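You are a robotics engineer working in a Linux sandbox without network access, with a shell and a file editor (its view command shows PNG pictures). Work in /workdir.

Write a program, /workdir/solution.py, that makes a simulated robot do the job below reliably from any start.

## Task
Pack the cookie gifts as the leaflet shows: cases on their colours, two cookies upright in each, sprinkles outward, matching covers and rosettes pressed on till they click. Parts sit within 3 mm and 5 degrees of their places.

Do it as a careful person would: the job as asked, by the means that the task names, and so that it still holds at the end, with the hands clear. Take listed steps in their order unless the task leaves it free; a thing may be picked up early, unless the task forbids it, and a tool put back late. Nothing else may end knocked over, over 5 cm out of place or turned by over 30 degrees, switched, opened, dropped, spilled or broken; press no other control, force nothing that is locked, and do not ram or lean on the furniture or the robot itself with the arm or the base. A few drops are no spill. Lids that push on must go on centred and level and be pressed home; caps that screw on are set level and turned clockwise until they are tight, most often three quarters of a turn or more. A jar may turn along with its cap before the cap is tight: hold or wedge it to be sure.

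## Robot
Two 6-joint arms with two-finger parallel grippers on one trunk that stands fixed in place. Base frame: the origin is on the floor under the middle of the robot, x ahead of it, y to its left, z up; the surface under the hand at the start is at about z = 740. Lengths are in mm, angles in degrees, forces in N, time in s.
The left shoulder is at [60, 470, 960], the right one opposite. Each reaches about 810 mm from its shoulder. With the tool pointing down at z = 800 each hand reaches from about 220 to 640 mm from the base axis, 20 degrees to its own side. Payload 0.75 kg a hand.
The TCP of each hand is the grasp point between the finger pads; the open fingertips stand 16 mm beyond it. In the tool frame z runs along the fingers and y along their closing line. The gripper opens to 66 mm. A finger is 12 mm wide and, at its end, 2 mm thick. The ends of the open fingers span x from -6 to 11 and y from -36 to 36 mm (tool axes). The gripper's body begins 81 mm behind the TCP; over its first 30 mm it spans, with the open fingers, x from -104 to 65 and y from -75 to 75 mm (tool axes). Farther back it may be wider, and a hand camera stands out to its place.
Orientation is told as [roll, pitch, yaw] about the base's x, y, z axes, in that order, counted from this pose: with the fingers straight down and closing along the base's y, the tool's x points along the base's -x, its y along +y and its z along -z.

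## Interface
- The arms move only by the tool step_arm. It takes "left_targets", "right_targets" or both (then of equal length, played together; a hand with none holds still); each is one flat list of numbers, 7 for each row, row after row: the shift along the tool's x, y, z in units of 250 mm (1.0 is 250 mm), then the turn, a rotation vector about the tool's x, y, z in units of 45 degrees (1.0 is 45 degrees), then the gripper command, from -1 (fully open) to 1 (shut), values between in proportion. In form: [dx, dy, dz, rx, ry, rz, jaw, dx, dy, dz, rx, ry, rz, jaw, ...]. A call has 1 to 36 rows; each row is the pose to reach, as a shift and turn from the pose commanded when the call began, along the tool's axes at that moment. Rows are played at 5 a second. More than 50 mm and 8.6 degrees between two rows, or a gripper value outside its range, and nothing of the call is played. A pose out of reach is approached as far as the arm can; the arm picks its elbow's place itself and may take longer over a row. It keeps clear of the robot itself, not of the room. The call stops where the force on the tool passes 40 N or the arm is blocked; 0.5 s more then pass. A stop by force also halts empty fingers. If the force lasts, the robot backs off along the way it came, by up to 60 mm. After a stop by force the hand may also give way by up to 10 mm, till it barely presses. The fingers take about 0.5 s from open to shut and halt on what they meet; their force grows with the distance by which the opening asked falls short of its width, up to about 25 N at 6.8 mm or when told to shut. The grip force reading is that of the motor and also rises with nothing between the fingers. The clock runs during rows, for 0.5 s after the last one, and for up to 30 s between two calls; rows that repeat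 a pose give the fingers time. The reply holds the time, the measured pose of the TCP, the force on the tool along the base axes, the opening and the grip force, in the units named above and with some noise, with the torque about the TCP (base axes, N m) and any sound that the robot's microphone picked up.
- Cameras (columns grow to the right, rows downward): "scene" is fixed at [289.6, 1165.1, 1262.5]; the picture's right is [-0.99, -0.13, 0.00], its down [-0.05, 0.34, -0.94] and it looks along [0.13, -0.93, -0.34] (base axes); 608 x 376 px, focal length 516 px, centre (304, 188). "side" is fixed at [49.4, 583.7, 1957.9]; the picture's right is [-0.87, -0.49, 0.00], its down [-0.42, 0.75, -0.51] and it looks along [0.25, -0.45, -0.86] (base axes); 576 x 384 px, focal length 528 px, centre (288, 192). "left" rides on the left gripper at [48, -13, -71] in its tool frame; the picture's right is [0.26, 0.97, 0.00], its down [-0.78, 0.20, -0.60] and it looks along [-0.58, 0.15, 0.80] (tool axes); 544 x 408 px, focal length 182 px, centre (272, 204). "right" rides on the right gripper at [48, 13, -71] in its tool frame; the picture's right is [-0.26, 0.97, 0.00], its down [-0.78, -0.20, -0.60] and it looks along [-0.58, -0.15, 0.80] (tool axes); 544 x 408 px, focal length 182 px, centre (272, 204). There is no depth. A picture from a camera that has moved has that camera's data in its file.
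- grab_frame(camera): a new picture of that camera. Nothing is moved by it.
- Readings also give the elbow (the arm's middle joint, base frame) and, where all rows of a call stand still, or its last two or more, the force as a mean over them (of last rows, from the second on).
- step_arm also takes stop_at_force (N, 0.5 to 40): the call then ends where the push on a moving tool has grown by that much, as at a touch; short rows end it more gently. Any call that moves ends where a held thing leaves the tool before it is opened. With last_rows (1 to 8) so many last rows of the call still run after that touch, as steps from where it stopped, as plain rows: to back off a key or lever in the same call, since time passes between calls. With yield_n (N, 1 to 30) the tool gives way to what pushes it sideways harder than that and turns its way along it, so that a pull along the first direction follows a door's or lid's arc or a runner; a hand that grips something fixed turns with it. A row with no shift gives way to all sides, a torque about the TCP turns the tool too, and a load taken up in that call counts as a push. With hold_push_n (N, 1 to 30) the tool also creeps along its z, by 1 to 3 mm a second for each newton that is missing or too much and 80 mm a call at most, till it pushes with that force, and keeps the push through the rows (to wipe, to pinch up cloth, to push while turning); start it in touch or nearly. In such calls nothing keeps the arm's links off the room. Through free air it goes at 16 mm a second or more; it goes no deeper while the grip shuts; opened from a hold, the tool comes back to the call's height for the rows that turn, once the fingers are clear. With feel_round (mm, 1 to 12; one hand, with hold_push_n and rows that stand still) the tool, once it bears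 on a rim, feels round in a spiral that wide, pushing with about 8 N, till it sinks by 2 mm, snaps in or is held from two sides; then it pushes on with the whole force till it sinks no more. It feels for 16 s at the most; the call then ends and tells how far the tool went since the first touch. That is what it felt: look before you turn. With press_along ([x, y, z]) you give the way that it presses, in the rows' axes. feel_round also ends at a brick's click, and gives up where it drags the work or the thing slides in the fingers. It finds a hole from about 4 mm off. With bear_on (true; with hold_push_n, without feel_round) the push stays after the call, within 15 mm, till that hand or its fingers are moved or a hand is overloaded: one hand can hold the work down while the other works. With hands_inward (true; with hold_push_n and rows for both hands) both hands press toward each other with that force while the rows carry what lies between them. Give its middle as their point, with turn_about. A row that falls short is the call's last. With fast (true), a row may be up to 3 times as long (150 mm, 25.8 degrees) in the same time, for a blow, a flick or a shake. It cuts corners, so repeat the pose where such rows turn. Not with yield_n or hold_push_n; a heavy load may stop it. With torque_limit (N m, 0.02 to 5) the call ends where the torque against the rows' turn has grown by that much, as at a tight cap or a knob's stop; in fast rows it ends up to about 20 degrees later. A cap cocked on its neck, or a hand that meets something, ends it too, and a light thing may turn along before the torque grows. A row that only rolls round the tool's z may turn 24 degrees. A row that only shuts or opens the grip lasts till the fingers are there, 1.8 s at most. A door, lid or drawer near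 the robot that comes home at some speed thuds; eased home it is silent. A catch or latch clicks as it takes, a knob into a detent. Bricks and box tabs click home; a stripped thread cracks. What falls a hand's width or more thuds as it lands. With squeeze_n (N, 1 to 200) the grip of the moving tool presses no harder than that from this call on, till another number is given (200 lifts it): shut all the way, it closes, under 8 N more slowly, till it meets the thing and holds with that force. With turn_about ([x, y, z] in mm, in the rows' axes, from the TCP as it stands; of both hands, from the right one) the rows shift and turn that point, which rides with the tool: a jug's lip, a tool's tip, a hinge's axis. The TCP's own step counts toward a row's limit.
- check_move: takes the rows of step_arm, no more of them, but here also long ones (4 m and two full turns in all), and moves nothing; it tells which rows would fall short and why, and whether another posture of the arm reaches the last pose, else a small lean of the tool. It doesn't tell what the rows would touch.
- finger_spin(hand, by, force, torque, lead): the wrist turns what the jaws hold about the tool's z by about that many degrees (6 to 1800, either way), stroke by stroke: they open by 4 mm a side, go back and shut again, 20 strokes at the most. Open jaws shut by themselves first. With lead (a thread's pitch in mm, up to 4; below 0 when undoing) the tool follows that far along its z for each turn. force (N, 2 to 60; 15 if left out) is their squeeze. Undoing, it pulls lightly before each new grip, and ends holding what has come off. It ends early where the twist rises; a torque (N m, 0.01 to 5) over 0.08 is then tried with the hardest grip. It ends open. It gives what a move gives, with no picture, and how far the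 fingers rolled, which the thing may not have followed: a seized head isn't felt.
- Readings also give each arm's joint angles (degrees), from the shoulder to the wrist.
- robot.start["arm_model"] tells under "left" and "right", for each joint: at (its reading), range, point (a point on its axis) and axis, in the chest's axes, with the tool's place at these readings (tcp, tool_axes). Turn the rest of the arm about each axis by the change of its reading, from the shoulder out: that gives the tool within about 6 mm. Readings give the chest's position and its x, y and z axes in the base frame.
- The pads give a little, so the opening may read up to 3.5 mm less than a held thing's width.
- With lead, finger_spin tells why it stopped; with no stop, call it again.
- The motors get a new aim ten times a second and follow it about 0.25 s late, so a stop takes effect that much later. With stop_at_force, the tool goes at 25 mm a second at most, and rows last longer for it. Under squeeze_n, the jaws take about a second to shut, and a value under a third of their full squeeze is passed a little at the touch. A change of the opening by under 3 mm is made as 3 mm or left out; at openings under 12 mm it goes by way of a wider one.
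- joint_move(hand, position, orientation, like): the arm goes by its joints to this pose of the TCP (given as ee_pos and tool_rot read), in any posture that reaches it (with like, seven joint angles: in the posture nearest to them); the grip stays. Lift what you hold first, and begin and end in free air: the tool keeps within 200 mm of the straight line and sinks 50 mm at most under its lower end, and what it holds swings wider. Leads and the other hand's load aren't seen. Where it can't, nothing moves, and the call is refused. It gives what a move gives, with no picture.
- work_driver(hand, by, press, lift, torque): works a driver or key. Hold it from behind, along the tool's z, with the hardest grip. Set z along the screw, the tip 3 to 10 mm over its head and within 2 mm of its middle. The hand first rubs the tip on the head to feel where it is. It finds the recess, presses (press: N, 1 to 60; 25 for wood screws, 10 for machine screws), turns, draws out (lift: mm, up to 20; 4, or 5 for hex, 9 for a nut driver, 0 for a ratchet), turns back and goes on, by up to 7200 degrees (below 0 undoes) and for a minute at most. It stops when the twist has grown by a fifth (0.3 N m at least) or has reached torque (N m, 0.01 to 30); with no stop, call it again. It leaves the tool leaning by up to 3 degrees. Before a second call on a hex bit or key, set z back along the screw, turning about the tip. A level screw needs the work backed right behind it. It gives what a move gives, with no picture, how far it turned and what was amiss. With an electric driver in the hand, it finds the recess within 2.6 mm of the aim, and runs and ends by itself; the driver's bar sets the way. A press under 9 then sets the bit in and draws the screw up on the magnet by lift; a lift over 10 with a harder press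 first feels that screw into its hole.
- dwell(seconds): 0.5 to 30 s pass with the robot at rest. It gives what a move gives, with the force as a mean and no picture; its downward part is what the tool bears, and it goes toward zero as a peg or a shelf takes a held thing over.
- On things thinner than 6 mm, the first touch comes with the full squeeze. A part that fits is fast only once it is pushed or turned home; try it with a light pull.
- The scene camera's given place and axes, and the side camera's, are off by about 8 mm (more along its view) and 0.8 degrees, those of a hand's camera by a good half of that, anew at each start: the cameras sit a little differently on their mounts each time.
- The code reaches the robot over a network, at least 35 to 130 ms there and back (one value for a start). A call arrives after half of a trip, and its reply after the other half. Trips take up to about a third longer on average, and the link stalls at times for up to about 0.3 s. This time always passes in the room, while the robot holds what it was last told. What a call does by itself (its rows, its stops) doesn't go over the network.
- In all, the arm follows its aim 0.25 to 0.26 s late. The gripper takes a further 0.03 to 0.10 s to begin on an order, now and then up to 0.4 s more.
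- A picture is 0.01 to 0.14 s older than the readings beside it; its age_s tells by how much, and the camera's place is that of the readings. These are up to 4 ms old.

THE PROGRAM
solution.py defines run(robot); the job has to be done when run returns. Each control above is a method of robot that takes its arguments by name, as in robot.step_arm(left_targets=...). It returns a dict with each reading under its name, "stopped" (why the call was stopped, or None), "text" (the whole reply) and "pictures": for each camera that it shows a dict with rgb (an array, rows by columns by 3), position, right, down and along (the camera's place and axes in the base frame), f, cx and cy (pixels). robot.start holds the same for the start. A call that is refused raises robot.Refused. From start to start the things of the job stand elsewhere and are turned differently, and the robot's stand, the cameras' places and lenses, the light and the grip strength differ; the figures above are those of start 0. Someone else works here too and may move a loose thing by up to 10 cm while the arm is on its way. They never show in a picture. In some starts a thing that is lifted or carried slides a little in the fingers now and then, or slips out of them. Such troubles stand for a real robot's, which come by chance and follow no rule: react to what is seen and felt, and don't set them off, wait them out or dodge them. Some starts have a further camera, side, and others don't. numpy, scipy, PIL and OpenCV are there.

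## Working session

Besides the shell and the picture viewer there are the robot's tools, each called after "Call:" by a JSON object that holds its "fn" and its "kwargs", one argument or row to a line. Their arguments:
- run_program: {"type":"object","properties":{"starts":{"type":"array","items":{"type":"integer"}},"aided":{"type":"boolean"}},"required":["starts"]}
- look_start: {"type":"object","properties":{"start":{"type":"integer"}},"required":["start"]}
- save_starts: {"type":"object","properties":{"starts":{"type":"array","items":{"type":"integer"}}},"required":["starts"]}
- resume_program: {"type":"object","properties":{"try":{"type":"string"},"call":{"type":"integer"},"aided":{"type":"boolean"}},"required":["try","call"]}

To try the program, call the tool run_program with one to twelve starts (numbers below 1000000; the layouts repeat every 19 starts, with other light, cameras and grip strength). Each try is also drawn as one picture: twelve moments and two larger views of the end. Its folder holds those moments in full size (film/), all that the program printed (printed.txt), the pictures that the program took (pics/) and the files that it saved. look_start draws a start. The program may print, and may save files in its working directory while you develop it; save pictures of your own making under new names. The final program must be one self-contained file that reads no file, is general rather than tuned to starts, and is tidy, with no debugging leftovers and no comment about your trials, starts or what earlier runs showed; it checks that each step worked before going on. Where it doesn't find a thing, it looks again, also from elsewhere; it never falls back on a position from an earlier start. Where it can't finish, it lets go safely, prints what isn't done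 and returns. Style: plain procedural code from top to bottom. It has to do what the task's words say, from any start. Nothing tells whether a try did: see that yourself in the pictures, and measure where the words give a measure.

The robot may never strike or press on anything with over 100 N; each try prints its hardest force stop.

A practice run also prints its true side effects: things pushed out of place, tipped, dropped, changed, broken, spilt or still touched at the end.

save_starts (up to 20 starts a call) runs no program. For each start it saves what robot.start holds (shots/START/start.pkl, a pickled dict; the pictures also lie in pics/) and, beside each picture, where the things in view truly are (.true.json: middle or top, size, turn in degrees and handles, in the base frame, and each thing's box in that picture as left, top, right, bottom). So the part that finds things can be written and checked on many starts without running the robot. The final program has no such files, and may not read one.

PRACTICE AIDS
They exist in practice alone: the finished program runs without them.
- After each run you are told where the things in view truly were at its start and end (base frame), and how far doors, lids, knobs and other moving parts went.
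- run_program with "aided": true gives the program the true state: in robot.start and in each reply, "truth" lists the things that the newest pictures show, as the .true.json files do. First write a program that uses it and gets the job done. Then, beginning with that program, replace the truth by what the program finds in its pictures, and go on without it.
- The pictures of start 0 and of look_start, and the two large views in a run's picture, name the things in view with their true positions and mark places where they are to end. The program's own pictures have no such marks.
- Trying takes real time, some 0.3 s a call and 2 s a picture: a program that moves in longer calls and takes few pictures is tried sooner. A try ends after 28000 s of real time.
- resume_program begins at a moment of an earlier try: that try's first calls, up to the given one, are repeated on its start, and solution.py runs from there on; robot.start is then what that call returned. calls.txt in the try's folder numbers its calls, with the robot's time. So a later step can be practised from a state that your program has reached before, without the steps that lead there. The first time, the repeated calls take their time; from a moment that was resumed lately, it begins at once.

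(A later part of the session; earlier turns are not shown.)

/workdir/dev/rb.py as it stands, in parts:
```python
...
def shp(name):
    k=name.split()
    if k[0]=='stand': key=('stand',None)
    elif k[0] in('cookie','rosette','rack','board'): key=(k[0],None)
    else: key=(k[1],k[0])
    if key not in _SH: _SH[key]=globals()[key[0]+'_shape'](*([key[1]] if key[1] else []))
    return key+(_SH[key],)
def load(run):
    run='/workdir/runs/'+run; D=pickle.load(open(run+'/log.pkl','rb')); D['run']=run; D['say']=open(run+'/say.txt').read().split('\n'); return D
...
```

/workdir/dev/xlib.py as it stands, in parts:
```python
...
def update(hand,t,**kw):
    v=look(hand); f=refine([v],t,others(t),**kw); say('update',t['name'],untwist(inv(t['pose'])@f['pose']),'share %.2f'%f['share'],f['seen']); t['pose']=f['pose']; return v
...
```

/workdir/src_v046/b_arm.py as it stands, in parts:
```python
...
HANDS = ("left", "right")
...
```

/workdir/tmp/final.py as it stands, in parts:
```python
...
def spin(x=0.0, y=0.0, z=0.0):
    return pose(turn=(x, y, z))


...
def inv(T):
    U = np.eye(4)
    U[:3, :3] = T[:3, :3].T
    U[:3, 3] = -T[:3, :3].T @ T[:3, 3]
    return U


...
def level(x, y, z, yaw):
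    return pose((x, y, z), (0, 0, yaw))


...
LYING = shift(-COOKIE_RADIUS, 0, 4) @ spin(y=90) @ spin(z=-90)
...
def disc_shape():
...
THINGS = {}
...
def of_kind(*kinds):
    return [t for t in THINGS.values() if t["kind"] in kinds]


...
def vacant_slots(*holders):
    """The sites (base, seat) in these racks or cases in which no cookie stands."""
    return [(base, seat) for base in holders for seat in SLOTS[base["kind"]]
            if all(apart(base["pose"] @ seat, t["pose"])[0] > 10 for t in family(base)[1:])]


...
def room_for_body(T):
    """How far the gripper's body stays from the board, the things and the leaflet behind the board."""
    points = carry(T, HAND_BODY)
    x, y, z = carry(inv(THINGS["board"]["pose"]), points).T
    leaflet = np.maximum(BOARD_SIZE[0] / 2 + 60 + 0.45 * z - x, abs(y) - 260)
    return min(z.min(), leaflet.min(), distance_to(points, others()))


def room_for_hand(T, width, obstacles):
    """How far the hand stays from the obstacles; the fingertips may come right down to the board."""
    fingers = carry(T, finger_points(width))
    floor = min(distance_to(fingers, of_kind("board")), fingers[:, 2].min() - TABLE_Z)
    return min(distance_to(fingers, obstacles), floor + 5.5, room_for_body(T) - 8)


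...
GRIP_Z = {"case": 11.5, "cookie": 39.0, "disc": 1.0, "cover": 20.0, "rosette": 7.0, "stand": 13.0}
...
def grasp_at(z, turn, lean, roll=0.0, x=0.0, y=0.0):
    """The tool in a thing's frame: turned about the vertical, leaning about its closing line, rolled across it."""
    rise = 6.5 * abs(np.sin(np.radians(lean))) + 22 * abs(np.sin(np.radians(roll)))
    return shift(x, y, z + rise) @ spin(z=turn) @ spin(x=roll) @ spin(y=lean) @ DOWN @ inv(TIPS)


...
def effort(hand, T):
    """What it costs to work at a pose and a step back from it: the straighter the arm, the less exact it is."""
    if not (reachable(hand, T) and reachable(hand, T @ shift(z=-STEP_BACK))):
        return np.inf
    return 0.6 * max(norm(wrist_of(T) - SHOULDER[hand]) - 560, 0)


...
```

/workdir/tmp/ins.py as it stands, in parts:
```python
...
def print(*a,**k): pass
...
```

```bash
cd /workdir && sed -i "/^print('---')/,\$d" tmp/d123.py && cp tmp/d123.py tmp/d123b.py && cat >> tmp/d123b.py <<'E'
print('---')
targets=[b['pose']@s for b,s in sites]
G=[(turn,way*lean,grasp_at(GRIP_Z['disc'], turn, way * lean, x=-0.1 * lean)) for turn, way in ((0, 1), (180, -1)) for lean in range(28, 65, 4)]
for turn,lean,g in G:
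    P=level(430,-60,748,0)
    best=[]
    for yaw in range(0,360,15):
        for hand in HANDS:
            T=level(430,-100,748,yaw)@g
            if effort(hand,T)<np.inf: best.append((hand[0],yaw,round(room_for_hand(T,66,[]))))
    print(turn,lean,best[:12])
print()
for base,seat in sites:
    T=base['pose']@seat
    print(base['name'],T[:3,3].round(),[(hand[0],turn,lean,round(room_for_body(T@g))) for hand in HANDS for turn,lean,g in G if effort(hand,T@g)<np.inf and room_for_body(T@g)>0])
E
python tmp/d123b.py | sed -n '/---/,$p' | head -70; sed -n 1,58p src/b_arm.py
```

```text
---
0 28 [('l', 105, -5), ('r', 120, -8), ('r', 135, -9), ('r', 150, -9), ('r', 165, -9), ('r', 180, -10), ('r', 195, -9), ('r', 210, -9), ('r', 240, 6), ('r', 255, 6), ('r', 270, 6), ('r', 285, 6)]
0 32 [('l', 90, 2), ('l', 105, -7), ('r', 120, -10), ('l', 135, -10), ('r', 135, -10), ('l', 150, -10), ('r', 150, -10), ('r', 165, -11), ('r', 180, -9), ('r', 195, -10), ('r', 210, -11), ('r', 240, 1)]
0 36 [('l', 90, -8), ('l', 105, -9), ('r', 120, -13), ('l', 135, -14), ('r', 135, -14), ('l', 150, -15), ('r', 150, -15), ('r', 165, -14), ('r', 180, -10), ('r', 195, -11), ('r', 210, -9), ('r', 240, -8)]
0 40 [('l', 90, -8), ('l', 105, -10), ('r', 120, -12), ('l', 135, -15), ('r', 135, -15), ('l', 150, -16), ('r', 150, -16), ('r', 165, -16), ('r', 180, -13), ('r', 195, -16), ('r', 240, -9), ('r', 255, -7)]
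0 44 [('l', 90, -8), ('l', 105, -12), ('l', 135, -15), ('r', 135, -15), ('l', 150, -15), ('r', 150, -15), ('l', 165, -16), ('r', 165, -16), ('r', 180, -13), ('r', 195, -15), ('r', 255, -15), ('r', 270, -7)]
0 48 [('l', 90, -17), ('l', 105, -17), ('l', 135, -17), ('r', 135, -17), ('l', 150, -17), ('r', 150, -17), ('l', 165, -17), ('r', 165, -17), ('r', 180, -17), ('r', 195, -17), ('r', 255, -18), ('r', 270, -17)]
0 52 [('l', 90, -26), ('l', 105, -26), ('l', 135, -26), ('r', 135, -26), ('l', 150, -26), ('r', 150, -26), ('l', 165, -26), ('r', 165, -26), ('r', 180, -26), ('r', 270, -26), ('r', 285, -26), ('r', 300, -26)]
0 56 [('l', 90, -36), ('r', 135, -36), ('l', 150, -36), ('r', 150, -36), ('l', 165, -36), ('r', 165, -36), ('r', 180, -36), ('r', 270, -36), ('r', 285, -36), ('r', 300, -36), ('r', 315, -36)]
0 60 [('l', 90, -46), ('l', 150, -46), ('r', 150, -46), ('r', 165, -46), ('r', 180, -46), ('r', 270, -46), ('r', 285, -46), ('r', 300, -46)]
0 64 [('l', 90, -55), ('l', 150, -55), ('r', 150, -55), ('r', 165, -55), ('r', 180, -55), ('r', 270, -55), ('r', 285, -55), ('r', 300, -55)]
180 -28 [('l', 105, 6), ('l', 120, 6), ('r', 120, 6), ('l', 135, -6), ('r', 135, -6), ('r', 150, -7), ('r', 165, -9), ('r', 180, -5), ('r', 195, -10), ('r', 210, -7), ('r', 225, -6), ('r', 240, 6)]
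180 -32 [('l', 105, 6), ('l', 120, 5), ('r', 120, 5), ('l', 135, -4), ('r', 135, -4), ('l', 150, -10), ('r', 150, -10), ('r', 165, -10), ('r', 180, -8), ('r', 195, -10), ('r', 210, -10), ('r', 240, 5)]
180 -36 [('l', 90, 6), ('l', 105, 3), ('l', 120, -4), ('r', 120, -4), ('l', 135, -8), ('r', 135, -8), ('l', 150, -10), ('r', 150, -10), ('r', 165, -10), ('r', 180, -11), ('r', 195, -10), ('r', 210, -10)]
180 -40 [('l', 90, 4), ('l', 105, -5), ('l', 120, -9), ('r', 120, -9), ('l', 135, -9), ('r', 135, -9), ('l', 150, -11), ('r', 150, -11), ('r', 165, -11), ('r', 180, -10), ('r', 195, -11), ('r', 210, -10)]
180 -44 [('l', 90, 1), ('l', 105, -7), ('l', 135, -14), ('r', 135, -14), ('l', 150, -12), ('r', 150, -12), ('r', 165, -14), ('r', 180, -10), ('r', 195, -14), ('r', 255, 6), ('r', 270, 6), ('r', 285, 6)]
180 -48 [('l', 90, -3), ('l', 105, -9), ('l', 135, -14), ('r', 135, -14), ('l', 150, -13), ('r', 150, -13), ('l', 165, -15), ('r', 165, -15), ('r', 180, -13), ('r', 195, -14), ('r', 255, -1), ('r', 270, -1)]
180 -52 [('l', 90, -8), ('l', 105, -11), ('l', 135, -15), ('r', 135, -15), ('l', 150, -13), ('r', 150, -13), ('l', 165, -16), ('r', 165, -16), ('r', 180, -15), ('r', 255, -8), ('r', 270, -8), ('r', 285, -8)]
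180 -56 [('l', 90, -14), ('l', 105, -15), ('r', 135, -16), ('l', 150, -15), ('r', 150, -15), ('l', 165, -16), ('r', 165, -16), ('r', 180, -14), ('r', 270, -14), ('r', 285, -14), ('r', 300, -14), ('r', 315, -14)]
180 -60 [('l', 90, -21), ('r', 135, -21), ('l', 150, -21), ('r', 150, -21), ('r', 165, -21), ('r', 180, -21), ('r', 270, -21), ('r', 285, -21), ('r', 300, -21), ('r', 315, -21)]
180 -64 [('l', 90, -27), ('l', 150, -27), ('r', 150, -27), ('r', 165, -27), ('r', 180, -27), ('r', 270, -27), ('r', 285, -27), ('r', 300, -27)]

rack 1 [ 416. -298.  781.] [('r', 0, 52, 46), ('r', 0, 56, 52), ('r', 0, 60, 58), ('r', 0, 64, 65), ('r', 180, -56, 48), ('r', 180, -60, 57), ('r', 180, -64, 67)]
rack 1 [ 408. -298.  781.] [('r', 180, -48, 1), ('r', 180, -52, 10), ('r', 180, -56, 12), ('r', 180, -60, 17), ('r', 180, -64, 20)]
rack 1 [ 452. -298.  781.] [('r', 0, 52, 34), ('r', 0, 56, 52), ('r', 0, 60, 58), ('r', 0, 64, 65), ('r', 180, -52, 38), ('r', 180, -56, 48), ('r', 180, -60, 57), ('r', 180, -64, 67)]
rack 1 [ 444. -298.  781.] [('r', 180, -56, 0), ('r', 180, -60, 9), ('r', 180, -64, 18)]
rack 1 [ 488. -298.  781.] [('r', 0, 52, 25), ('r', 0, 56, 31), ('r', 0, 60, 38), ('r', 0, 64, 44), ('r', 180, -52, 38), ('r', 180, -56, 48), ('r', 180, -60, 57), ('r', 180, -64, 67)]
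rack 1 [ 480. -298.  781.] [('r', 180, -60, 14), ('r', 180, -64, 23)]
rack 2 [414. 162. 782.] [('l', 0, 40, 1), ('l', 0, 44, 2), ('l', 0, 48, 2), ('l', 0, 52, 1), ('l', 0, 56, 7), ('l', 0, 60, 14), ('l', 0, 64, 21), ('l', 180, -52, 3), ('l', 180, -56, 7), ('l', 180, -60, 8), ('l', 180, -64, 16)]
rack 2 [406. 162. 782.] [('l', 0, 56, 31), ('l', 0, 60, 38), ('l', 0, 64, 44), ('l', 180, -60, 46), ('l', 180, -64, 68)]
rack 2 [450. 162. 782.] [('l', 0, 48, 3), ('l', 0, 52, 5), ('l', 0, 56, 9), ('l', 0, 60, 14), ('l', 0, 64, 21), ('l', 180, -64, 1)]
rack 2 [442. 162. 782.] []
rack 2 [486. 162. 782.] [('l', 0, 32, 1), ('l', 0, 36, 5), ('l', 0, 40, 7), ('l', 0, 44, 9), ('l', 0, 48, 12), ('l', 0, 52, 18), ('l', 0, 56, 27), ('l', 0, 60, 36), ('l', 0, 64, 44), ('l', 180, -60, 4), ('l', 180, -64, 11)]
rack 2 [478. 162. 782.] []
red case [329.  -9. 790.] [('l', 0, 48, 43), ('l', 0, 52, 40), ('l', 0, 56, 37), ('l', 0, 60, 34), ('l', 0, 64, 31), ('r', 0, 48, 43), ('r', 0, 52, 40), ('r', 0, 56, 37), ('r', 0, 60, 34), ('r', 0, 64, 31)]
red case [321.  -9. 790.] []


# ---------------------------------------------------------------- arms

HANDS = ("left", "right")
SIDE = {"left": 1.0, "right": -1.0}
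SHOULDER = {hand: np.array([60.0, 470.0 * SIDE[hand], 960.0]) for hand in HANDS}
UPPER_ARM, ELBOW_BEND = np.hypot(60, 300), np.degrees(np.arctan2(60, 300))
FOREARM, HAND_LENGTH = 300.0, 199.7
REACH = 594.0                                       # shoulder to wrist, with some bend left
TRUNK_X = 135.0                                     # the wrist stays ahead of this, the gripper's motor farther
JOINT_LOW = np.array([-135, -100, 15, -110, 12, -158])
JOINT_HIGH = np.array([135, 68, 172, 110, 121, 158])
JOINT_SPARE = np.array([20, 2, 4, 25, 8, 14])       # what plans leave unused of each joint's range
DOWN = spin(y=180)                                  # fingers down, closing along the base's y
OPEN = 66.0
SOFTNESS = 0.15                                     # degrees that a joint gives for each N m

ROBOT = {}
ARM = {}


class Trouble(Exception):
    """A step that did not work out."""


def forward(hand, q):
    """The tool's pose at these joint angles."""
    upper = shift(*SHOULDER[hand]) @ spin(z=q[0]) @ spin(y=q[1])
    wrist = upper @ pose((60, 0, 300), (0, q[2], 0)) @ pose((0, 0, FOREARM), (0, 0, q[3]))
    return wrist @ spin(y=q[4]) @ pose((0, 0, HAND_LENGTH), (0, 0, q[5]))


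def wrist_of(T):
    return T[:3, 3] - HAND_LENGTH * T[:3, 2]


def inverse(hand, T):
    """The joint angles for a pose; the arm is taken as straight if it is too far."""
    d = wrist_of(T) - SHOULDER[hand]
    span = min(norm(d), UPPER_ARM + FOREARM - 0.01)
    bend = np.arccos((span ** 2 - UPPER_ARM ** 2 - FOREARM ** 2) / (2 * UPPER_ARM * FOREARM))
    rise = np.arccos((UPPER_ARM ** 2 + span ** 2 - FOREARM ** 2) / (2 * UPPER_ARM * span))
    q = np.degrees([np.arctan2(d[1], d[0]), np.arctan2(norm(d[:2]), d[2]) - rise, bend])
    q += [0, -ELBOW_BEND, ELBOW_BEND]
    M = inv(spin(z=q[0]) @ spin(y=q[1] + q[2])) @ T
    wrist = [np.arctan2(M[1, 2], M[0, 2]), np.arccos(np.clip(M[2, 2], -1, 1)), np.arctan2(M[2, 1], -M[2, 0])]
    return np.r_[q, np.degrees(wrist)]


def reachable(hand, T, spare=0):
    if norm(wrist_of(T) - SHOULDER[hand]) > REACH + 11 * spare:
        return False
    if wrist_of(T)[0] - 110 * max(T[0, 0], 0) - 30 * abs(T[0, 1]) < TRUNK_X - 25 * spare:
        return False
    q = inverse(hand, T) - ARM[hand]["offset"]
    return bool(np.all(q > JOINT_LOW - spare * JOINT_SPARE) and np.all(q < JOINT_HIGH + spare * JOINT_SPARE))
```

```bash
cd /workdir && cat > tmp/d123c.py <<'E'
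exec(open('dev/rb.py').read())
import glob,os
G=[(turn,way*lean,grasp_at(GRIP_Z['disc'], turn, way * lean, x=-0.1 * lean)) for turn, way,top in ((0, 1,36), (180, -1,44)) for lean in range(32, top+1, 4)]
for run in sorted(glob.glob('runs/04[56]_*')):
    D=load(os.path.basename(run))
    n=[k for k,v in D['snap'].items() if v[0]==3][0]
    st=pickle.loads(D['snap'][n][1])
    THINGS.clear()
    for k,v in st.items(): globals()[k].update(v)
    for t in list(THINGS.values()):
        t['shape']=shp(t['name'])[2] if t['kind']!='disc' else disc_shape()
        if t['kind']=='cookie': del THINGS[t['name']]
    sites = vacant_slots(*of_kind("rack"), *(case for case in of_kind("case") if case["base"]))
    out=[]
    for tilt in (0,8):
      o=[]
      for base,seat in sites:
        ok=set()
        for turn in (0,180):
          for tl in {tilt,-tilt}:
            T=base['pose']@seat@spin(z=turn)@spin(x=tl)@inv(LYING)
            ok|={hand[0]+str(lean) for hand in HANDS for _,lean,g in G if effort(hand,T@g)<30 and room_for_body(T@g)>6}
        o.append('%s:%d'%(base['name'][0]+base['name'][-1],len(ok)))
      out.append(' '.join(o))
    print(run[-3:],int(run[-3:])%19,THINGS['stand']['pose'][:2,3].round(),[r['pose'][:2,3].round().tolist() for r in of_kind('rack')]); print('    ',out[0]); print('    ',out[1])
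E
time python tmp/d123c.py
```

```text
110 15 [352.  -1.] [[500.0, -244.0], [496.0, 215.0]]
     r1:0 r1:0 r1:1 r2:1 r2:0 r2:1 pe:2 pe:0 re:4 re:0 te:2 te:0
     r1:2 r1:3 r1:4 r2:4 r2:4 r2:4 pe:4 pe:5 re:4 re:4 te:4 te:4
111 16 [351.  -4.] [[497.0, -243.0], [504.0, 217.0]]
     r1:2 r1:1 r1:1 r2:0 r2:0 r2:0 pe:4 pe:0 re:4 re:0 te:2 te:0
     r1:6 r1:4 r1:4 r2:4 r2:3 r2:3 pe:4 pe:5 re:4 re:2 te:4 te:4
112 17 [337.  -2.] [[485.0, -236.0], [482.0, 224.0]]
     r1:1 r1:1 r1:2 r2:0 r2:0 r2:2 pe:0 pe:0 re:0 re:0 te:0 te:1
     r1:4 r1:5 r1:6 r2:4 r2:4 r2:6 pe:4 pe:4 re:4 re:0 te:5 te:5
113 18 [344.   2.] [[489.0, 257.0], [488.0, -203.0]]
     r1:0 r1:1 r1:1 r2:1 r2:1 r2:0 pe:1 pe:0 re:2 re:0 te:0 te:2
     r1:3 r1:4 r1:4 r2:4 r2:2 r2:3 pe:5 pe:5 re:4 re:2 te:3 te:4
114 0 [352.  -2.] [[497.0, 204.0], [492.0, -256.0]]
     r1:0 r1:0 r1:0 r2:0 r2:0 r2:0 pe:0 pe:3 re:0 re:4 te:2 te:0
     r1:4 r1:3 r1:4 r2:1 r2:0 r2:0 pe:5 pe:4 re:4 re:4 te:4 te:4
115 1 [359.   4.] [[495.0, -156.0], [500.0, 304.0]]
     r1:1 r1:0 r1:1 r2:0 r2:0 r2:0 pe:0 pe:2 re:4 re:0 te:4 te:0
     r1:2 r1:1 r1:2 r2:2 r2:1 r2:1 pe:4 pe:2 re:4 re:4 te:4 te:6
116 2 [343.  -1.] [[492.0, -323.0], [489.0, 137.0]]
     r1:0 r1:0 r1:0 r2:0 r2:0 r2:1 pe:0 pe:2 re:0 re:2 te:2 te:0
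     r1:1 r1:0 r1:0 r2:1 r2:2 r2:3 pe:4 pe:4 re:2 re:4 te:4 te:4
117 3 [355.   3.] [[500.0, 164.0], [500.0, -298.0]]
     r1:1 r1:0 r1:0 r2:0 r2:0 r2:0 pe:0 pe:2 re:4 re:0 te:4 te:0
     r1:3 r1:1 r1:1 r2:1 r2:1 r2:2 pe:5 pe:2 re:4 re:4 te:4 te:4
118 4 [347.   0.] [[499.0, -145.0], [493.0, 316.0]]
     r1:0 r1:0 r1:0 r2:0 r2:0 r2:0 pe:0 pe:2 re:2 re:0 te:0 te:2
     r1:1 r1:0 r1:1 r2:1 r2:1 r2:1 pe:3 pe:4 re:4 re:2 te:4 te:4
119 5 [351.  -0.] [[493.0, -246.0], [491.0, 214.0]]
     r1:0 r1:0 r1:1 r2:1 r2:1 r2:1 pe:0 pe:3 re:2 re:0 te:0 te:2
     r1:0 r1:2 r1:4 r2:4 r2:4 r2:4 pe:5 pe:4 re:4 re:2 te:4 te:4
120 6 [348.   0.] [[505.0, -254.0], [497.0, 206.0]]
     r1:0 r1:0 r1:1 r2:0 r2:1 r2:1 pe:0 pe:3 re:0 re:2 te:0 te:2
     r1:2 r1:2 r1:4 r2:3 r2:2 r2:4 pe:3 pe:4 re:2 re:4 te:4 te:4
121 7 [350.   1.] [[491.0, -143.0], [495.0, 317.0]]
     r1:1 r1:0 r1:0 r2:0 r2:0 r2:0 pe:0 pe:2 re:0 re:2 te:0 te:3
     r1:3 r1:2 r1:1 r2:1 r2:1 r2:1 pe:4 pe:4 re:2 re:4 te:5 te:4
122 8 [345.  -3.] [[491.0, -252.0], [495.0, 207.0]]
     r1:1 r1:1 r1:0 r2:0 r2:0 r2:0 pe:2 pe:0 re:0 re:2 te:0 te:2
     r1:4 r1:4 r1:3 r2:4 r2:4 r2:4 pe:4 pe:3 re:2 re:4 te:5 te:5
123 9 [313.  -9.] [[446.0, -298.0], [446.0, 162.0]]
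     r1:0 r1:0 r1:0 r2:0 r2:0 r2:1 pe:4 pe:1 re:0 re:0 te:0 te:1
     r1:1 r1:1 r1:1 r2:4 r2:2 r2:2 pe:6 pe:5 re:2 re:0 te:3 te:4
124 10 [351.   5.] [[498.0, -237.0], [496.0, 224.0]]
     r1:0 r1:0 r1:0 r2:0 r2:0 r2:0 pe:3 pe:0 re:0 re:4 te:2 te:0
     r1:1 r1:0 r1:1 r2:4 r2:4 r2:4 pe:4 pe:4 re:2 re:4 te:4 te:5
125 11 [299.  -1.] [[447.0, 360.0], [447.0, -98.0]]
     r1:2 r1:0 r1:0 r2:1 r2:0 r2:0 pe:2 pe:0 re:0 re:0 te:2 te:5
     r1:4 r1:2 r1:0 r2:3 r2:2 r2:1 pe:5 pe:4 re:0 re:0 te:6 te:6
126 12 [305.   5.] [[445.0, 262.0], [446.0, -198.0]]
     r1:1 r1:0 r1:0 r2:0 r2:0 r2:0 pe:2 pe:5 re:0 re:0 te:1 te:0
     r1:4 r1:2 r1:2 r2:0 r2:0 r2:2 pe:6 pe:6 re:0 re:0 te:5 te:2
127 13 [361.  -4.] [[503.0, 215.0], [502.0, -245.0]]
     r1:0 r1:0 r1:0 r2:1 r2:1 r2:1 pe:3 pe:0 re:4 re:0 te:4 te:0
     r1:4 r1:4 r1:4 r2:4 r2:4 r2:4 pe:4 pe:4 re:4 re:4 te:4 te:5
128 14 [348.   5.] [[491.0, -167.0], [489.0, 292.0]]
     r1:0 r1:0 r1:0 r2:0 r2:0 r2:0 pe:2 pe:0 re:2 re:0 te:0 te:2
     r1:2 r1:0 r1:0 r2:1 r2:1 r2:2 pe:4 pe:4 re:4 re:2 te:3 te:4
136 3 [356.   0.] [[501.0, -298.0], [501.0, 164.0]]
     r1:0 r1:0 r1:0 r2:1 r2:0 r2:0 pe:0 pe:2 re:4 re:0 te:0 te:4
     r1:2 r1:1 r1:1 r2:3 r2:1 r2:1 pe:4 pe:4 re:4 re:4 te:6 te:4
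real	0m2.409s
user	0m2.129s
sys	0m0.218s
```

```bash
cd /workdir && sed -n 1,100p src/i_handling.py; sed -n 172,395p src/i_handling.py
```

```text
# ---------------------------------------------------------------- taking and placing things

COOKIE_JAW = 6.9                                    # holds a cookie with a quarter of the force that breaks it
# Heights over its seat: a held thing clears the gifts beside it, and it is about to touch the seat's rim.
CLEAR_Z = {"case": 40.0, "cookie": 72.0, "disc": 70.0, "cover": 64.0, "rosette": 40.0}
ENTRY_Z = {"case": 12.0, "cookie": 25.0, "disc": 19.0, "cover": 12.0, "rosette": 9.0}
RELEASE = dict(OPENING, cookie=14.0, rosette=46.0)
PUSH_AT = {"cover": (COVER_TOP, 24.0), "rosette": (15.0, 0.0)}      # height of its top, opening of the fingers
LEAST_WIDTH = {"case": 39.0, "cookie": 7.4, "disc": 46.0, "cover": 41.0, "rosette": 27.0, "stand": 14.0}
SQUEEZE = {"case": 13, "disc": 8, "cover": 17, "rosette": 22, "stand": 25}          # newtons
# How far a held thing may be off its expected pose, along and about its own axes.
HELD_SPREAD = {"case": (3, 0.3, 3, 0.15, 4, 0.4), "cookie": (3, 0.01, 0.01, 0.01, 1.5, 0.01),
               "disc": (3, 1, 3, 3, 5, 4), "cover": (3, 0.3, 3, 0.15, 4, 0.4), "rosette": (3, 0.6, 3, 0.7, 0.7, 0.7)}
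PADS_GIVE = 1.0


def face(hand, thing, grasp, opening):
    """Brings the hand to a step back from its grasp."""
    if thing["kind"] == "cookie":
        set_jaw(hand, 0, squeeze_n=200)             # the gripper counts its steps from here
    set_jaw(hand, opening)
    travel(hand, thing["pose"] @ grasp @ shift(z=-STEP_BACK))


def approach(hand, thing, grasp, opening):
    """Brings the fingers to a thing, looking at it on the way. Returns by how much they miss their place."""
    planned = thing["pose"]
    face(hand, thing, grasp, opening)
    for back in (STEP_BACK, 26):
        if back < STEP_BACK:
            move(hand, thing["pose"] @ grasp @ shift(z=-back), stride=12)
        view = look(hand)
        seen = locate_part([view], thing)
        if not seen:
            search(root_of(thing), [view])
        far, turned = apart(planned, thing["pose"])
        if far > 12 or turned > 25:
            raise Trouble(f"the {thing['name']} has moved")
        if not seen:
            face(hand, thing, grasp, opening)
    if abs(grasp[2, 1]) > 0.2:                      # rolled fingers have little room beside the thing
        settle(hand, thing["pose"] @ shift(z=14) @ grasp, TIPS[:3, 3], 1.0)
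    return norm(settle(hand, thing["pose"] @ grasp, TIPS[:3, 3], 1.0))


def grip(hand, thing, grasp):
    """Closes the fingers on a thing. Tells whether they hold it."""
    if approach(hand, thing, grasp, OPENING[thing["kind"]]) > 4:
        return False
    if thing["kind"] == "cookie":
        set_jaw(hand, COOKIE_JAW)
    else:
        set_jaw(hand, 0, squeeze_n=SQUEEZE[thing["kind"]])
    say('closed', ARM[hand]['width'], ARM[hand]['grip'])  #dbg
    return holds(hand, thing)


def holds(hand, thing):
    kind = thing["kind"]
    return ARM[hand]["grip"] > 2 and LEAST_WIDTH[kind] < ARM[hand]["width"] < 1.12 * WIDTH[kind] + 3


def squeezed(thing, width):
    """The thing's shape in the grip: cases and covers give across their width."""
    form = thing["shape"]
    if thing["kind"] not in ("case", "cover"):
        return form
    by_lip = thing["kind"] == "case" and width < CASE_LIP[1]
    scale = min((width + PADS_GIVE) / (CASE_LIP[1] if by_lip else WIDTH[thing["kind"]]), 1)
    return dict(form, points=form["points"] * (1, scale, 1), solids=form["solids"] / (1, scale, 1, 1))


def slips(thing, tool):
    """Other poses that a held thing may have slid or swung to."""
    place, grip = thing["pose"], carry(tool, TIPS[:3, 3])
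    if thing["kind"] == "cookie":
        return [place @ shift(x) for x in (-2.5, 2.5)]
    return [pose(grip - (0, 0, slid), swung * tool[:3, 1]) @ shift(*-grip) @ place
            for slid in (0, 4, 8, -4) for swung in ((0,) if thing["kind"] == "rosette" else (0, -9, 9))]


def find_held(hand, thing):
    """Looks at how the thing sits in the fingers, where it can only slide and swing. Returns the view."""
    if not holds(hand, thing):
        raise Trouble(f"the {thing['name']} is no longer in the fingers")
    view = look(hand)
    thing["pose"] = view_tool(view) @ squared(thing, thing["held"])
    if thing["kind"] == "cookie":
        form = cookie_end_shape(np.sign((inv(thing["pose"]) @ view_camera(view))[0, 3]))
    else:
        form = squeezed(thing, ARM[hand]["width"])
    model, how = dict(thing, shape=form), dict(reach=4.5, spread=HELD_SPREAD[thing["kind"]])
    fit = best_fit([view], model, [(thing["pose"], ANY_WAY)], **how)
    if fit["share"] < 0.65:
        restarts = [(place, ANY_WAY) for place in slips(thing, view_tool(view))]
        fit = max(fit, best_fit([view], model, restarts, **how), key=lambda f: f["share"] - 0.08 * (f is not fit))
    say('held', untwist(inv(thing['pose'])@fit['pose']).round(1), 'share %.2f col %.2f n %d'%(fit['share'],fit['colour'],fit['seen']), 'w', ARM[hand]['width'])  #dbg
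    thing["doubts"] = thing["doubts"] + 1 if fit["share"] < 0.45 else 0

def lookouts(hand, thing, base, seat):
    """Tool poses beside and over the seat; first those from which the held thing hides the least of the base."""
    form, view, ways = assembly(base), look(hand), []
    near = norm(form["points"][:, :2] - seat[:2, 3]) < 60
    for x, y in itertools.product((0, -25, 25, -50, 50), (0, -25, 25, -60, 60)):
        place = base["pose"] @ shift(x, y, CLEAR_Z[thing["kind"]]) @ seat
        T = place @ inv(thing["held"])
        if (x or y) and not over_board(place, 20):
            continue
        if reachable(hand, T) and room_for_body(T) > 8 and distance_to(carry(place, bulk(thing)), others(thing)) > 7:
            view["q"] = inverse(hand, T) - ARM[hand]["offset"]
            solids = blockers(view, others(thing, *family(base)) + [dict(thing, pose=place)])
            seen = near[outline(view, form, inv(view_camera(view)) @ base["pose"], solids)[0]].sum()
            ways.append((0.3 * np.hypot(x, y) + effort(hand, T @ shift(z=STEP_BACK / 2)) - seen, len(ways), T))
    if not ways or room_for_body(base["pose"] @ seat @ inv(thing["held"])) < 0:
        raise Trouble(f"the {thing['name']} sits askew in the fingers")
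    say('lookouts', len(ways), [round(-w[0]) for w in sorted(ways)[:3] if w[0] < 1e9])  #dbg
    return [T for _, _, T in sorted(ways)]


def off_seat(hand, thing, base, seat):
    """How the held thing lies from its seat, in the base's axes, both seen in one picture."""
    view = find_held(hand, thing)
    fitted = THINGS[base["base"]] if base["kind"] == "cover" else base
    before = untwist(inv(base["pose"] @ seat) @ thing["pose"]).round(1)  #dbg
    accept(fitted, best_fit([view], fitted, [(fitted["pose"], FLAT)], reach=2, spread=(0.3, 0.3, 0.3, 0, 0, 0.15)))
    say('  OFF', before, untwist(inv(base["pose"] @ seat) @ thing["pose"]).round(1)); truth(thing, base)  #dbg
    return untwist(shift(*-seat[:3, 3]) @ inv(base["pose"]) @ thing["pose"] @ inv(seat) @ shift(*seat[:3, 3]))


def line_up(hand, thing, base, seat):
    """Holds the thing just over the rim of its seat. Tells whether that worked."""
    for _ in range(4):
        goal = shift(z=ENTRY_Z[thing["kind"]]) @ base["pose"] @ seat @ inv(thing["held"])
        settle(hand, goal, thing["held"][:3, 3])
        off = off_seat(hand, thing, base, seat)
        if thing["doubts"] > 1 and thing["kind"] != "cookie":
            raise Trouble(f"the {thing['name']} sits askew in the fingers")
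        if norm(off[:2]) < 0.7 and abs(off[5]) < 1.2 and abs(off[4]) < 2:
            break
    return norm(off[:2]) < 2.5 and norm(off[3:]) < 4


def clicked():
    return "click" in ROBOT["heard"] or "snap" in ROBOT["heard"]


def press_home(hand, goal, most=32):
    """Presses straight down, ever harder up to so many newtons, until the catch clicks."""
    with contextlib.suppress(Trouble):              # a stop by force ends the pressing
        move(hand, goal, stride=4, free=False)
        aim = inverse(hand, ARM[hand]["aim"])
        levers = np.degrees(numeric_jacobian(lambda q: forward(hand, q)[2:3, 3], ARM[hand]["q"])[1][0]) / 1000
        for force in range(4, most + 1, 4):
            if clicked() or (force > 8 and tool_pose(hand)[2, 3] > goal[2, 3] + 6):
                break
            play(hand, [aim - SOFTNESS * levers * (force - 2), aim - SOFTNESS * levers * force])
            say('press', force, (tool_pose(hand)[:3, 3] - goal[:3, 3]).round(1), ROBOT['heard'])  #dbg
    return clicked()


def lower(hand, thing, base, seat):
    """Lowers the held thing into its seat. Tells whether it went in."""
    kind = thing["kind"]
    goal = base["pose"] @ seat @ inv(thing["held"])
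    move(hand, shift(z=CLEAR_Z[kind]) @ goal, shift(z=ENTRY_Z[kind] + 8) @ goal, stride=15)
    if not line_up(hand, thing, base, seat):
        return False
    goal = shift(*(base["pose"] @ seat - tool_pose(hand) @ thing["held"])[:3, 3]) @ tool_pose(hand)
    if kind in PUSH_AT and press_home(hand, goal, SQUEEZE[kind] + 7):
        return True
    if kind in PUSH_AT:
        off = off_seat(hand, thing, base, seat)
        return off[2] < 5.5 and abs(off[4]) < 5 and norm(off[:2]) < 3
    if kind == "case":                              # the fingertips have to stay over the stand's top
        low = carry(inv(base["pose"]) @ goal, finger_points(ARM[hand]["width"]))[:, 2].min()
        spare = np.clip(STAND_TOP + 0.5 - low, -0.5, 3)
        move(hand, shift(z=spare) @ goal, stride=4, free=False)
        off = off_seat(hand, thing, base, seat)
        return off[2] < spare + 2.5 and abs(off[4]) < 3 and norm(off[:2]) < 3
    touch_down(hand, shift(z=-3) @ goal, 14)        # a cookie may have slid down unseen, and breaks if forced back
    return off_seat(hand, thing, base, seat)[2] < 11


def push_home(hand, thing):
    """Presses a cover or rosette that sits loose on its seat with the fingertips, from above."""
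    height, opening = PUSH_AT[thing["kind"]]
    tips = [level(0, 0, height, turn) @ spin(y=lean) @ shift(np.clip(-lean / 3, -6, 6))
            for lean in sorted(range(-30, 31, 3), key=abs) for turn in (90, -90, 0, 180)]
    goals = (thing["pose"] @ T @ DOWN @ inv(TIPS) for T in tips)
    goal = next((T for T in goals if effort(hand, T) < 20 and room_for_body(T) > 6), None)
    if goal is not None:
        set_jaw(hand, opening)
        move(hand, shift(z=30) @ goal, stride=15)
        settle(hand, shift(z=5) @ goal, carry(inv(goal) @ thing["pose"], (0, 0, height)), 1.0)
        press_home(hand, goal)
        move(hand, shift(z=30) @ tool_pose(hand), stride=10, free=False)
    return clicked()


def leave_seated(hand, thing, base, seat):
    """Lets go of a thing in its seat, and checks that it stays there."""
    loose = thing["kind"] in PUSH_AT and not clicked()
    thing.update(base=None if loose else base["name"], free=FLAT)
    view = let_go(hand, thing, RELEASE[thing["kind"]])
    thing.update(pose=base["pose"] @ seat, base=base["name"])
    fit = best_fit([view], thing, [(thing["pose"], ANY_WAY)], reach=4, spread=(3, 3, 3, 4, 4, 4))
    far, turned = apart(thing["pose"], fit["pose"])
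    say('PLACED', thing['name'], untwist(inv(thing["pose"]) @ fit["pose"]).round(1), 'share %.2f col %.2f n %d'%(fit['share'],fit['colour'],fit['seen'])); truth(thing, base)  #dbg
    if thing["kind"] in ("case", "cookie") and (fit["share"] < 0.4 or fit["score"] < 0.95 or far > 4.5 or turned > 7):
        lose(thing)
        raise Trouble(f"the {thing['name']} does not sit right")
    locate_part([view], thing)
    if loose:
        thing["base"] = None
        if not push_home(hand, thing):
            lose(thing)
            raise Trouble(f"the {thing['name']} does not click")
        thing["base"] = base["name"]


def try_seat(hand, thing, base, seat):
    """Leaves the held thing in its seat, or else lifts it clear again. Tells whether it went in."""
    if lower(hand, thing, base, seat):
        leave_seated(hand, thing, base, seat)
        return True
    say('NOT HOME'); truth(thing, base)  #dbg
    clear = (base["pose"] @ seat @ inv(thing["held"]))[2, 3] + CLEAR_Z[thing["kind"]]
    move(hand, raised(hand, tool_pose(hand), clear), stride=8, free=False)
    return False


def insert(hand, thing, base, seat):
    """Brings the held thing to its seat, with a few tries from different sides; at first it waits for a clear view."""
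    planned = base["pose"]
    for lookout, least in zip(itertools.cycle(lookouts(hand, thing, base, seat)), (CLEAR, CLEAR, 0, 0, 0)):
        travel(hand, lookout, thing)
        view = find_held(hand, thing)
        seen = locate_part([view], base)
        if not seen:
            search(root_of(base), [view])
        if apart(planned, base["pose"])[0] > 25:
            raise Trouble(f"the {base['name']} has moved")
        if seen > least and try_seat(hand, thing, base, seat):
            return
    raise Trouble(f"the {thing['name']} does not go into its place")


def put_on(hand, cover, case, seat):
    """Puts the held cover on. As it hides the case, the hand goes by its last look, unless the stand has moved."""
    stand = THINGS["stand"]
    known, lookout = stand["pose"], lookouts(hand, cover, case, seat)[0]
    travel(hand, lookout, cover)
    fit = best_fit([find_held(hand, cover)], stand, [(known, FLAT)], reach=4)
    say('still', untwist(inv(known) @ fit['pose']).round(1), 'share %.2f col %.2f n %d'%(fit['share'],fit['colour'],fit['seen']))  #dbg
    if fit["score"] < CLEAR or apart(known, fit["pose"])[0] > 5:
        search(stand)
        if apart(known, stand["pose"])[0] > 8 or apart(known, stand["pose"])[1] > 2:
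            raise Trouble("the stand has moved")
        relocate(stand, known)
        travel(hand, lookout, cover)
    if not try_seat(hand, cover, case, seat):
        raise Trouble(f"the {cover['name']} does not go on")


def lean_of(view, cookie):
    """Whether a cookie leans inward (-1), outward (1) or not (0): its bright top then lies over a dark gap."""
    def bright(y):
        spots = np.array([(x, y + dy, 50) for x in range(-12, 13) for dy in (-0.5, 0.5)])
        green = face_colours(view, cookie["pose"], spots, [])[1][1]
        return np.median(green) if len(green) else np.nan

    say('leans', cookie['name'], '%.2f %.2f' % (bright(-7.5) / bright(0), bright(6.5) / bright(-3.5)))  #dbg
    return -1 if bright(-7.5) > 1.4 * bright(0) else int(bright(6.5) > 1.1 * bright(-3.5))


def straighten(cookie):
    """Sets a cookie upright in its slot: the fingertips come down well apart beside its top, and close on it."""
    ways = cheapest_grasps(cookie, true_grasps("cookie"), OPENING["cookie"])
    if not ways:
        raise Trouble(f"the {cookie['name']} is out of reach")
    _, hand, grasp = ways[0]
    say('STRAIGHTEN', cookie['name'], hand, 'lean %.0f' % (180 - tilt_of(grasp)))  #dbg
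    approach(hand, cookie, shift(z=9) @ grasp, 34)
    set_jaw(hand, 16)
    move(hand, cookie["pose"] @ grasp, stride=3)
    set_jaw(hand, COOKIE_JAW)
    felt = holds(hand, cookie)
    say('closed', ARM[hand]['width'], ARM[hand]['grip'])  #dbg
    set_jaw(hand, RELEASE["cookie"])
    move(hand, tool_pose(hand) @ shift(z=-STEP_BACK), stride=12)
    if not felt:
        lose(cookie)
        raise Trouble(f"the {cookie['name']} is not in its slot")


def view_gift(hand, case, placing):
    """Finds a gift from a step behind the tool pose for its cover, with the camera right over its middle."""
    planned, T = case["pose"], placing @ shift(z=-STEP_BACK)
    aside = (inv(planned) @ T @ ARM[hand]["mount"])[1, 3]
    set_jaw(hand, OPEN)
    travel(hand, raised(hand, shift(*(-aside * planned[:3, 1])) @ T, 0))
    view = look(hand)
    if not locate_part([view], case):
        search(root_of(case), [view])
    if apart(planned, case["pose"])[0] > 12:
        raise Trouble(f"the {case['name']} has moved")
    return view


def inspect(hand, case, placing):
    """Sees to it that a gift is ready for its cover, and that this hand knows just where it is."""
    for tries_left in range(3, -1, -1):
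        view, cookies = view_gift(hand, case, placing), family(case)[1:]
        leans = [lean_of(view, cookie) for cookie in cookies]
        if not any(leans):
            return
        if not tries_left or leans.count(-1) > 1:   # two that lean together leave no room for a finger
            print(f"Not done: a cookie in the {case['name']} seems to lean.")
            return
        straighten(cookies[leans.index(-1 if -1 in leans else 1)])
```

```bash
cd /workdir && sed -n 1,26p src/c_shapes.py; sed -n 92,138p src/c_shapes.py; sed -n 30,58p src/f_scene.py; sed -n 180,249p src/f_scene.py; sed -n 96,127p src/h_survey.py; sed -n 165,183p src/b_arm.py
```

```text
# ---------------------------------------------------------------- what the things look like
# A shape has edge points, convex solids that hide what is behind them, and coloured patches
# on its top. Its origin is the middle of its underside, and x is its long axis.

COLOURS = ("pink", "red", "teal")
TABLE_Z, BOARD_Z = 740.0, 748.0
BOARD_SIZE = (340.0, 860.0)
POCKET_X = {"pink": -92.0, "red": 0.0, "teal": 92.0}
POCKET_FLOOR, STAND_TOP = 12.0, 19.8
CASE_LEDGE, CASE_DIVIDER, CASE_TOP, SLOT_Y, SLOT_FLOOR = 16.1, 19.5, 24.0, 13.5, 3.0
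CASE_LIP, COVER_TOP = (64.9, 45.3), 47.5
COOKIE_RADIUS, RACK_PITCH = 27.0, 36.0
# Where cookies stand. In a case, their sprinkles face its wall.
SLOTS = {"rack": [shift(0, slot * RACK_PITCH, 5) for slot in (-1, 0, 1)],
         "case": [spin(z=turn) @ shift(0, SLOT_Y, SLOT_FLOOR) for turn in (0, 180)]}
# A cookie that has fallen is called a disc; this is the cookie's frame in the disc's.
LYING = shift(-COOKIE_RADIUS, 0, 4) @ spin(y=90) @ spin(z=-90)

# How red, green and blue rise across an edge toward its inner side; "any" takes every change.
CONTRAST = {"white": (0, .5, .5), "dark": (-.33, -.33, -.33), "wood": (.8, 0, -.8), "teal": (-1, .6, .4),
            "red": (1, -1, 0), "pink": (.2, -1, .8), "gold": (.5, 0, -1), "icing": (-.4, .4, .7),
            "any": (0, 0, 0)}



def case_shape(colour):
    body, lip, hollow = (70.7, 50.8), CASE_LIP, (58, 38.1)
    edges = rectangle(*lip, CASE_TOP, "white") + rectangle(*hollow, CASE_TOP, "white", -1)
    edges += rectangle(*body, CASE_LEDGE, "any", spacing=5) + rectangle(*body, 0, "any", spacing=5)
    for s in (-1, 1):
        edges += line((-27, 7.9 * s, CASE_DIVIDER), (27, 7.9 * s, CASE_DIVIDER), (0, -s, 0), "white")
        for t in (-1, 1):
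            corner = (s * body[0] / 2, t * body[1] / 2)
            edges += line((*corner, 0), (*corner, CASE_LEDGE), (-s, -t, 0), "any", 5)
    solids = walls(body, hollow, 0, CASE_LEDGE) + walls(lip, hollow, 0, CASE_TOP)
    solids += [box(58, 15.8, 0, CASE_DIVIDER), box(58, 38, 0, SLOT_FLOOR)]
    xs = (-24, -12, 0, 12, 24)
    marks = patches("white", 20, xs, (-4, 4)) + patches("white", 24, xs, (-21, 21))
    marks += patches("white", 24, (-31, 31), (-14, 0, 14)) + patches(colour, 20, xs, (-13.5, 13.5))
    marks += patches(colour, 17, xs, (-24.5, 24.5)) + patches(colour, 17, (-34.5, 34.5), (-14, 0, 14))
    return shape(edges, solids, marks)


def cover_shape(colour):
    a, b, rim = 35.5, 25.6, 8.6
    edges = circle(3, COVER_TOP + 4.5, "white", 10)
    for s in (-1, 1):
        edges += line((-a, 6 * s, COVER_TOP), (a, 6 * s, COVER_TOP), (0, -s, 0), colour)
        edges += line((s * a, -6, COVER_TOP), (s * a, 6, COVER_TOP), (-s, 0, 0), "any", 2)
        for z, up in ((0, 1), (rim, -1)):
            edges += line((-a, s * b, z), (a, s * b, z), (0, 0, up), colour, 4.5)
        for t in (-1, 1):
            edges += line((s * a, 6 * t, rim), (s * a, 6 * t, COVER_TOP), (0, -t, 0), colour)
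            for z, up in ((0, 1), (rim, -1)):
                edges += line((s * a, 7 * t, z), (s * a, b * t, z), (0, 0, up), colour)
    xs = (-31, -22, -13, 13, 22, 31)
    marks = patches(colour, 46, xs, (-3, 0, 3)) + patches("not " + colour, 46, xs, (-12, 12))
    marks += patches("white", 50, (0,), (-1, 0, 1))
    return shape(edges, [box(2 * a, 2 * b, 0, COVER_TOP)], marks)


def rack_shape(full=False):
    edges = rectangle(80, 110, 20, "any", spacing=5) + rectangle(80, 110, 0, "dark", spacing=5)
    marks = []
    for y in (-RACK_PITCH, 0, RACK_PITCH):
        edges += rectangle(56, 10, 20, "dark", y=y)
        marks += patches("not pale" if full else "wood", 20, (-35, 35), (y - 12, y + 12))
        if full:
            marks += patches("pale", 50, (-16, -8, 0, 8, 16), (y,)) + patches("wood", 50, (-8, 8), (y - 12, y + 12))
    return shape(edges, [box(80, 110, 0, 20)], marks)

    return next((t for t in THINGS.values() if "held" in t and t["hand"] == hand), None)


def vacant_slots(*holders):
    """The sites (base, seat) in these racks or cases in which no cookie stands."""
    return [(base, seat) for base in holders for seat in SLOTS[base["kind"]]
            if all(apart(base["pose"] @ seat, t["pose"])[0] > 10 for t in family(base)[1:])]


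def lose(thing):
    """Notes that a thing may have fallen."""
    thing.update(base=None, sure=False)
    if thing["kind"] == "cookie":
        thing.update(kind="disc", shape=disc_shape(), pose=thing["pose"] @ inv(LYING))


@contextlib.contextmanager
def counted(thing):
    """Counts the tries with a thing that go wrong, so that the next one goes about it differently."""
    thing["tries"] += 1
    yield
    thing["tries"] -= 1


def relocate(thing, place):
    change = place @ inv(thing["pose"])
    for member in family(thing):
        member["pose"] = twist(untwist(change @ member["pose"]))



def can_lean(thing, place):
    """Whether a thing can rest like this: inside nothing, and touching something or standing on its edge."""
    around = [t for t in others(thing) if t["sure"]]
    points, floor = carry(place, thing["shape"]["points"]), BOARD_Z if on_board(thing, place) else TABLE_Z
    if points[:, 2].min() < floor - 4 or distance_to(points, around) < -5 or not unclaimed(thing, place):
        return False
    return distance_to(carry(place, bulk(thing)), around) < 5 or tilt_of(place) > 80


def fit_fallen(views, thing, half):
    """The best fit for a thing that may have fallen from where it was, and may lean on something."""
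    form, centre = thing["shape"], thing["pose"][:2, 3]
    places = [shift(z=-fall) @ thing["pose"] for fall in range(0, 50, 8)]
    for tilt in range(0, 91 if thing["kind"] == "disc" else 55, 18):
        likely = likely_places(views, form, centre, (half, half), tipped(form, tilt), 8)
        places += [place for place in likely if unclaimed(thing, place)][:2]
    fit = best_fit(views, thing, [(place, ANY_WAY) for place in places], can_lean, spread=(8, 8, 8, 12, 12, 12))
    for _ in range(2):
        nudges = [(fit["pose"] @ twist(step), ANY_WAY) for step in np.r_[np.eye(6), -np.eye(6)] * (3, 3, 4, 9, 9, 9)]
        fit = max(fit, best_fit(views, thing, nudges, can_lean, reach=4), key=lambda f: f["score"])
    starts = [way for way in resting(thing, fit["pose"]) if unclaimed(thing, way[0])]
    flat = thorough_fit(views, thing, starts + candidates(views, thing, centre, (half, half), 3))
    say('fallen', 'flat %.2f any %.2f' % (flat['score'], fit['score']), 'tilt %.0f' % tilt_of(fit['pose']), fit['pose'][:3, 3].round())  #dbg
    if fit["score"] < flat["score"] + 0.08 or (tilt_of(fit["pose"]) < 5 and fit["pose"][2, 3] < BOARD_Z + 5):
        return flat
    if tilt_of(fit["pose"]) < 5:
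        fit.update(pose=level(*fit["pose"][:3, 3], yaw_of(fit["pose"])), free=FLAT)
    return fit


def locate_in_slot(views, disc, rival):
    """Tells whether a fallen cookie stands or leans in a slot near by, unless the rival fit is clearly better."""
    cookie, fits = dict(disc, kind="cookie", shape=cookie_shape(), pose=disc["pose"] @ LYING), []
    for base, seat in vacant_slots(*of_kind("rack", "case")):
        slot = base["pose"] @ seat
        for lean in (0, -11, 11) if norm((slot - cookie["pose"])[:2, 3]) < 45 else ():
            place = slot @ pose((0, 0, 7), (lean, 0, 0)) @ shift(z=-7)
            place = place @ spin(z=180 * (place[:3, 1] @ cookie["pose"][:3, 1] < 0))
            fit = best_fit(views, cookie, [(place, ANY_WAY)], reach=4, spread=(2, 2, 2, 4, 4, 4))
            say('in slot', base['name'], lean, untwist(inv(place) @ fit['pose']).round(1), 'share %.2f col %.2f n %d' % (fit['share'], fit['colour'], fit['seen']))  #dbg
            if convincing(fit) and fit["colour"] > 0.6 and fit["score"] > rival["score"] - 0.35:
                held_by = base["name"] if base["kind"] == "rack" and not lean else None
                fits.append((0.1 * bool(lean) - fit["score"], len(fits), held_by, place))
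    if fits:
        _, _, held_by, place = min(fits)
        disc.update(cookie, pose=place, base=held_by, free=FLAT, sure=True)
    return bool(fits)


def fits_pocket(case, place):
    return abs(wrap(yaw_of(place) - yaw_of(root_of(case)["pose"]), 180)) < 4.5


def locate_part(views, thing):
    """Finds any thing near where it was: a cookie by its rack, a gift by itself, as it has play in the stand."""
    root = root_of(thing)
    if root is thing or root["kind"] != "stand":
        return locate(views, root)
    case = next(t for t in of_kind("case") if any(u is thing for u in family(t)))
    before = case["pose"]
    near = likely_places(views, assembly(case), before[:2, 3], (9, 9), turned_round(case["shape"], before[2, 3]), 1)[0]
    score = accept(case, thorough_fit(views, case, [(before, FLAT), (near, FLAT)], possible=fits_pocket, reach=4))
    if not score:
        return min(locate(views, root), FAIR)
    moved = shift(*(case["pose"] - before)[:3, 3])
    relocate(case, inv(moved) @ case["pose"])
    relocate(root, moved @ root["pose"])
    return score


def search(thing, views=()):
    """Looks for a thing that is not where it was: nearby first, then over the whole table."""
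    if thing["kind"] == "cookie":
        lose(thing)
    if views and locate(views, thing, 130):
        return
    spot = thing["pose"][:3, 3]
    views = look_over(spot)
    if thing["sure"] and locate(views, thing, 170):
        return
    if thing["kind"] in LOOSE:
        for neighbour in others(thing):
            if neighbour["sure"] and not neighbour["base"] and distance_to([spot], [neighbour]) < 50:
                locate(views, neighbour)
        fit = fit_fallen(views, thing, 120)
        if (thing["kind"] == "disc" and locate_in_slot(views, thing, fit)) or accept(thing, fit):
            return
    if not find_anywhere(survey(), thing) and not find_anywhere(survey(-60), thing):
        if thing["kind"] != "stand":
            for member in family(thing):
                del THINGS[member["name"]]
        raise Trouble(f"the {thing['name']} is not to be found")


def find_lost():
    """Finds what may have fallen. A disc that has stayed upright is a cookie again."""
    for thing in [t for t in THINGS.values() if not t["sure"]]:
        search(thing)
        if thing["kind"] == "disc" and tilt_of(thing["pose"] @ LYING) < 24:
            thing.update(kind="cookie", shape=cookie_shape(), pose=thing["pose"] @ LYING, free=FLAT)
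        short = path[-1] - arm["q"]
        arm["sag"] += 0.12 * short * (way * (path[-1] - path[0]) > 0.5) * (abs(short) < 1.0)


def touch_down(hand, goal, feel):
    """Lowers the tool toward a goal, the last so many mm in small steps, until its load bears on something."""
    path = path_through(hand, [goal], 1.6)
    heights = [forward(hand, q + ARM[hand]["offset"])[2, 3] for q in path[1:]]
    aims, first = aims_along(hand, path)[0], sum(z > goal[2, 3] + feel for z in heights)
    pushes = []
    for k in range(first, len(aims)):
        force = play(hand, (aims[k:k + 1] if pushes else aims[:k + 1]) + [aims[k]])[hand + "_ft_force"][2]
        pushes.append(force / 2 + tool_pose(hand)[2, 3] - heights[k])    # it shows as a force, and as a lag
        say('  touch %.1f force %.1f lag %.1f' % (tool_pose(hand)[2, 3] - goal[2, 3], force, tool_pose(hand)[2, 3] - heights[k]))  #dbg
        if pushes[-1] > np.median(pushes[:3]) + 3:
            break


def settle(hand, goal, point, tolerance=0.5):
```

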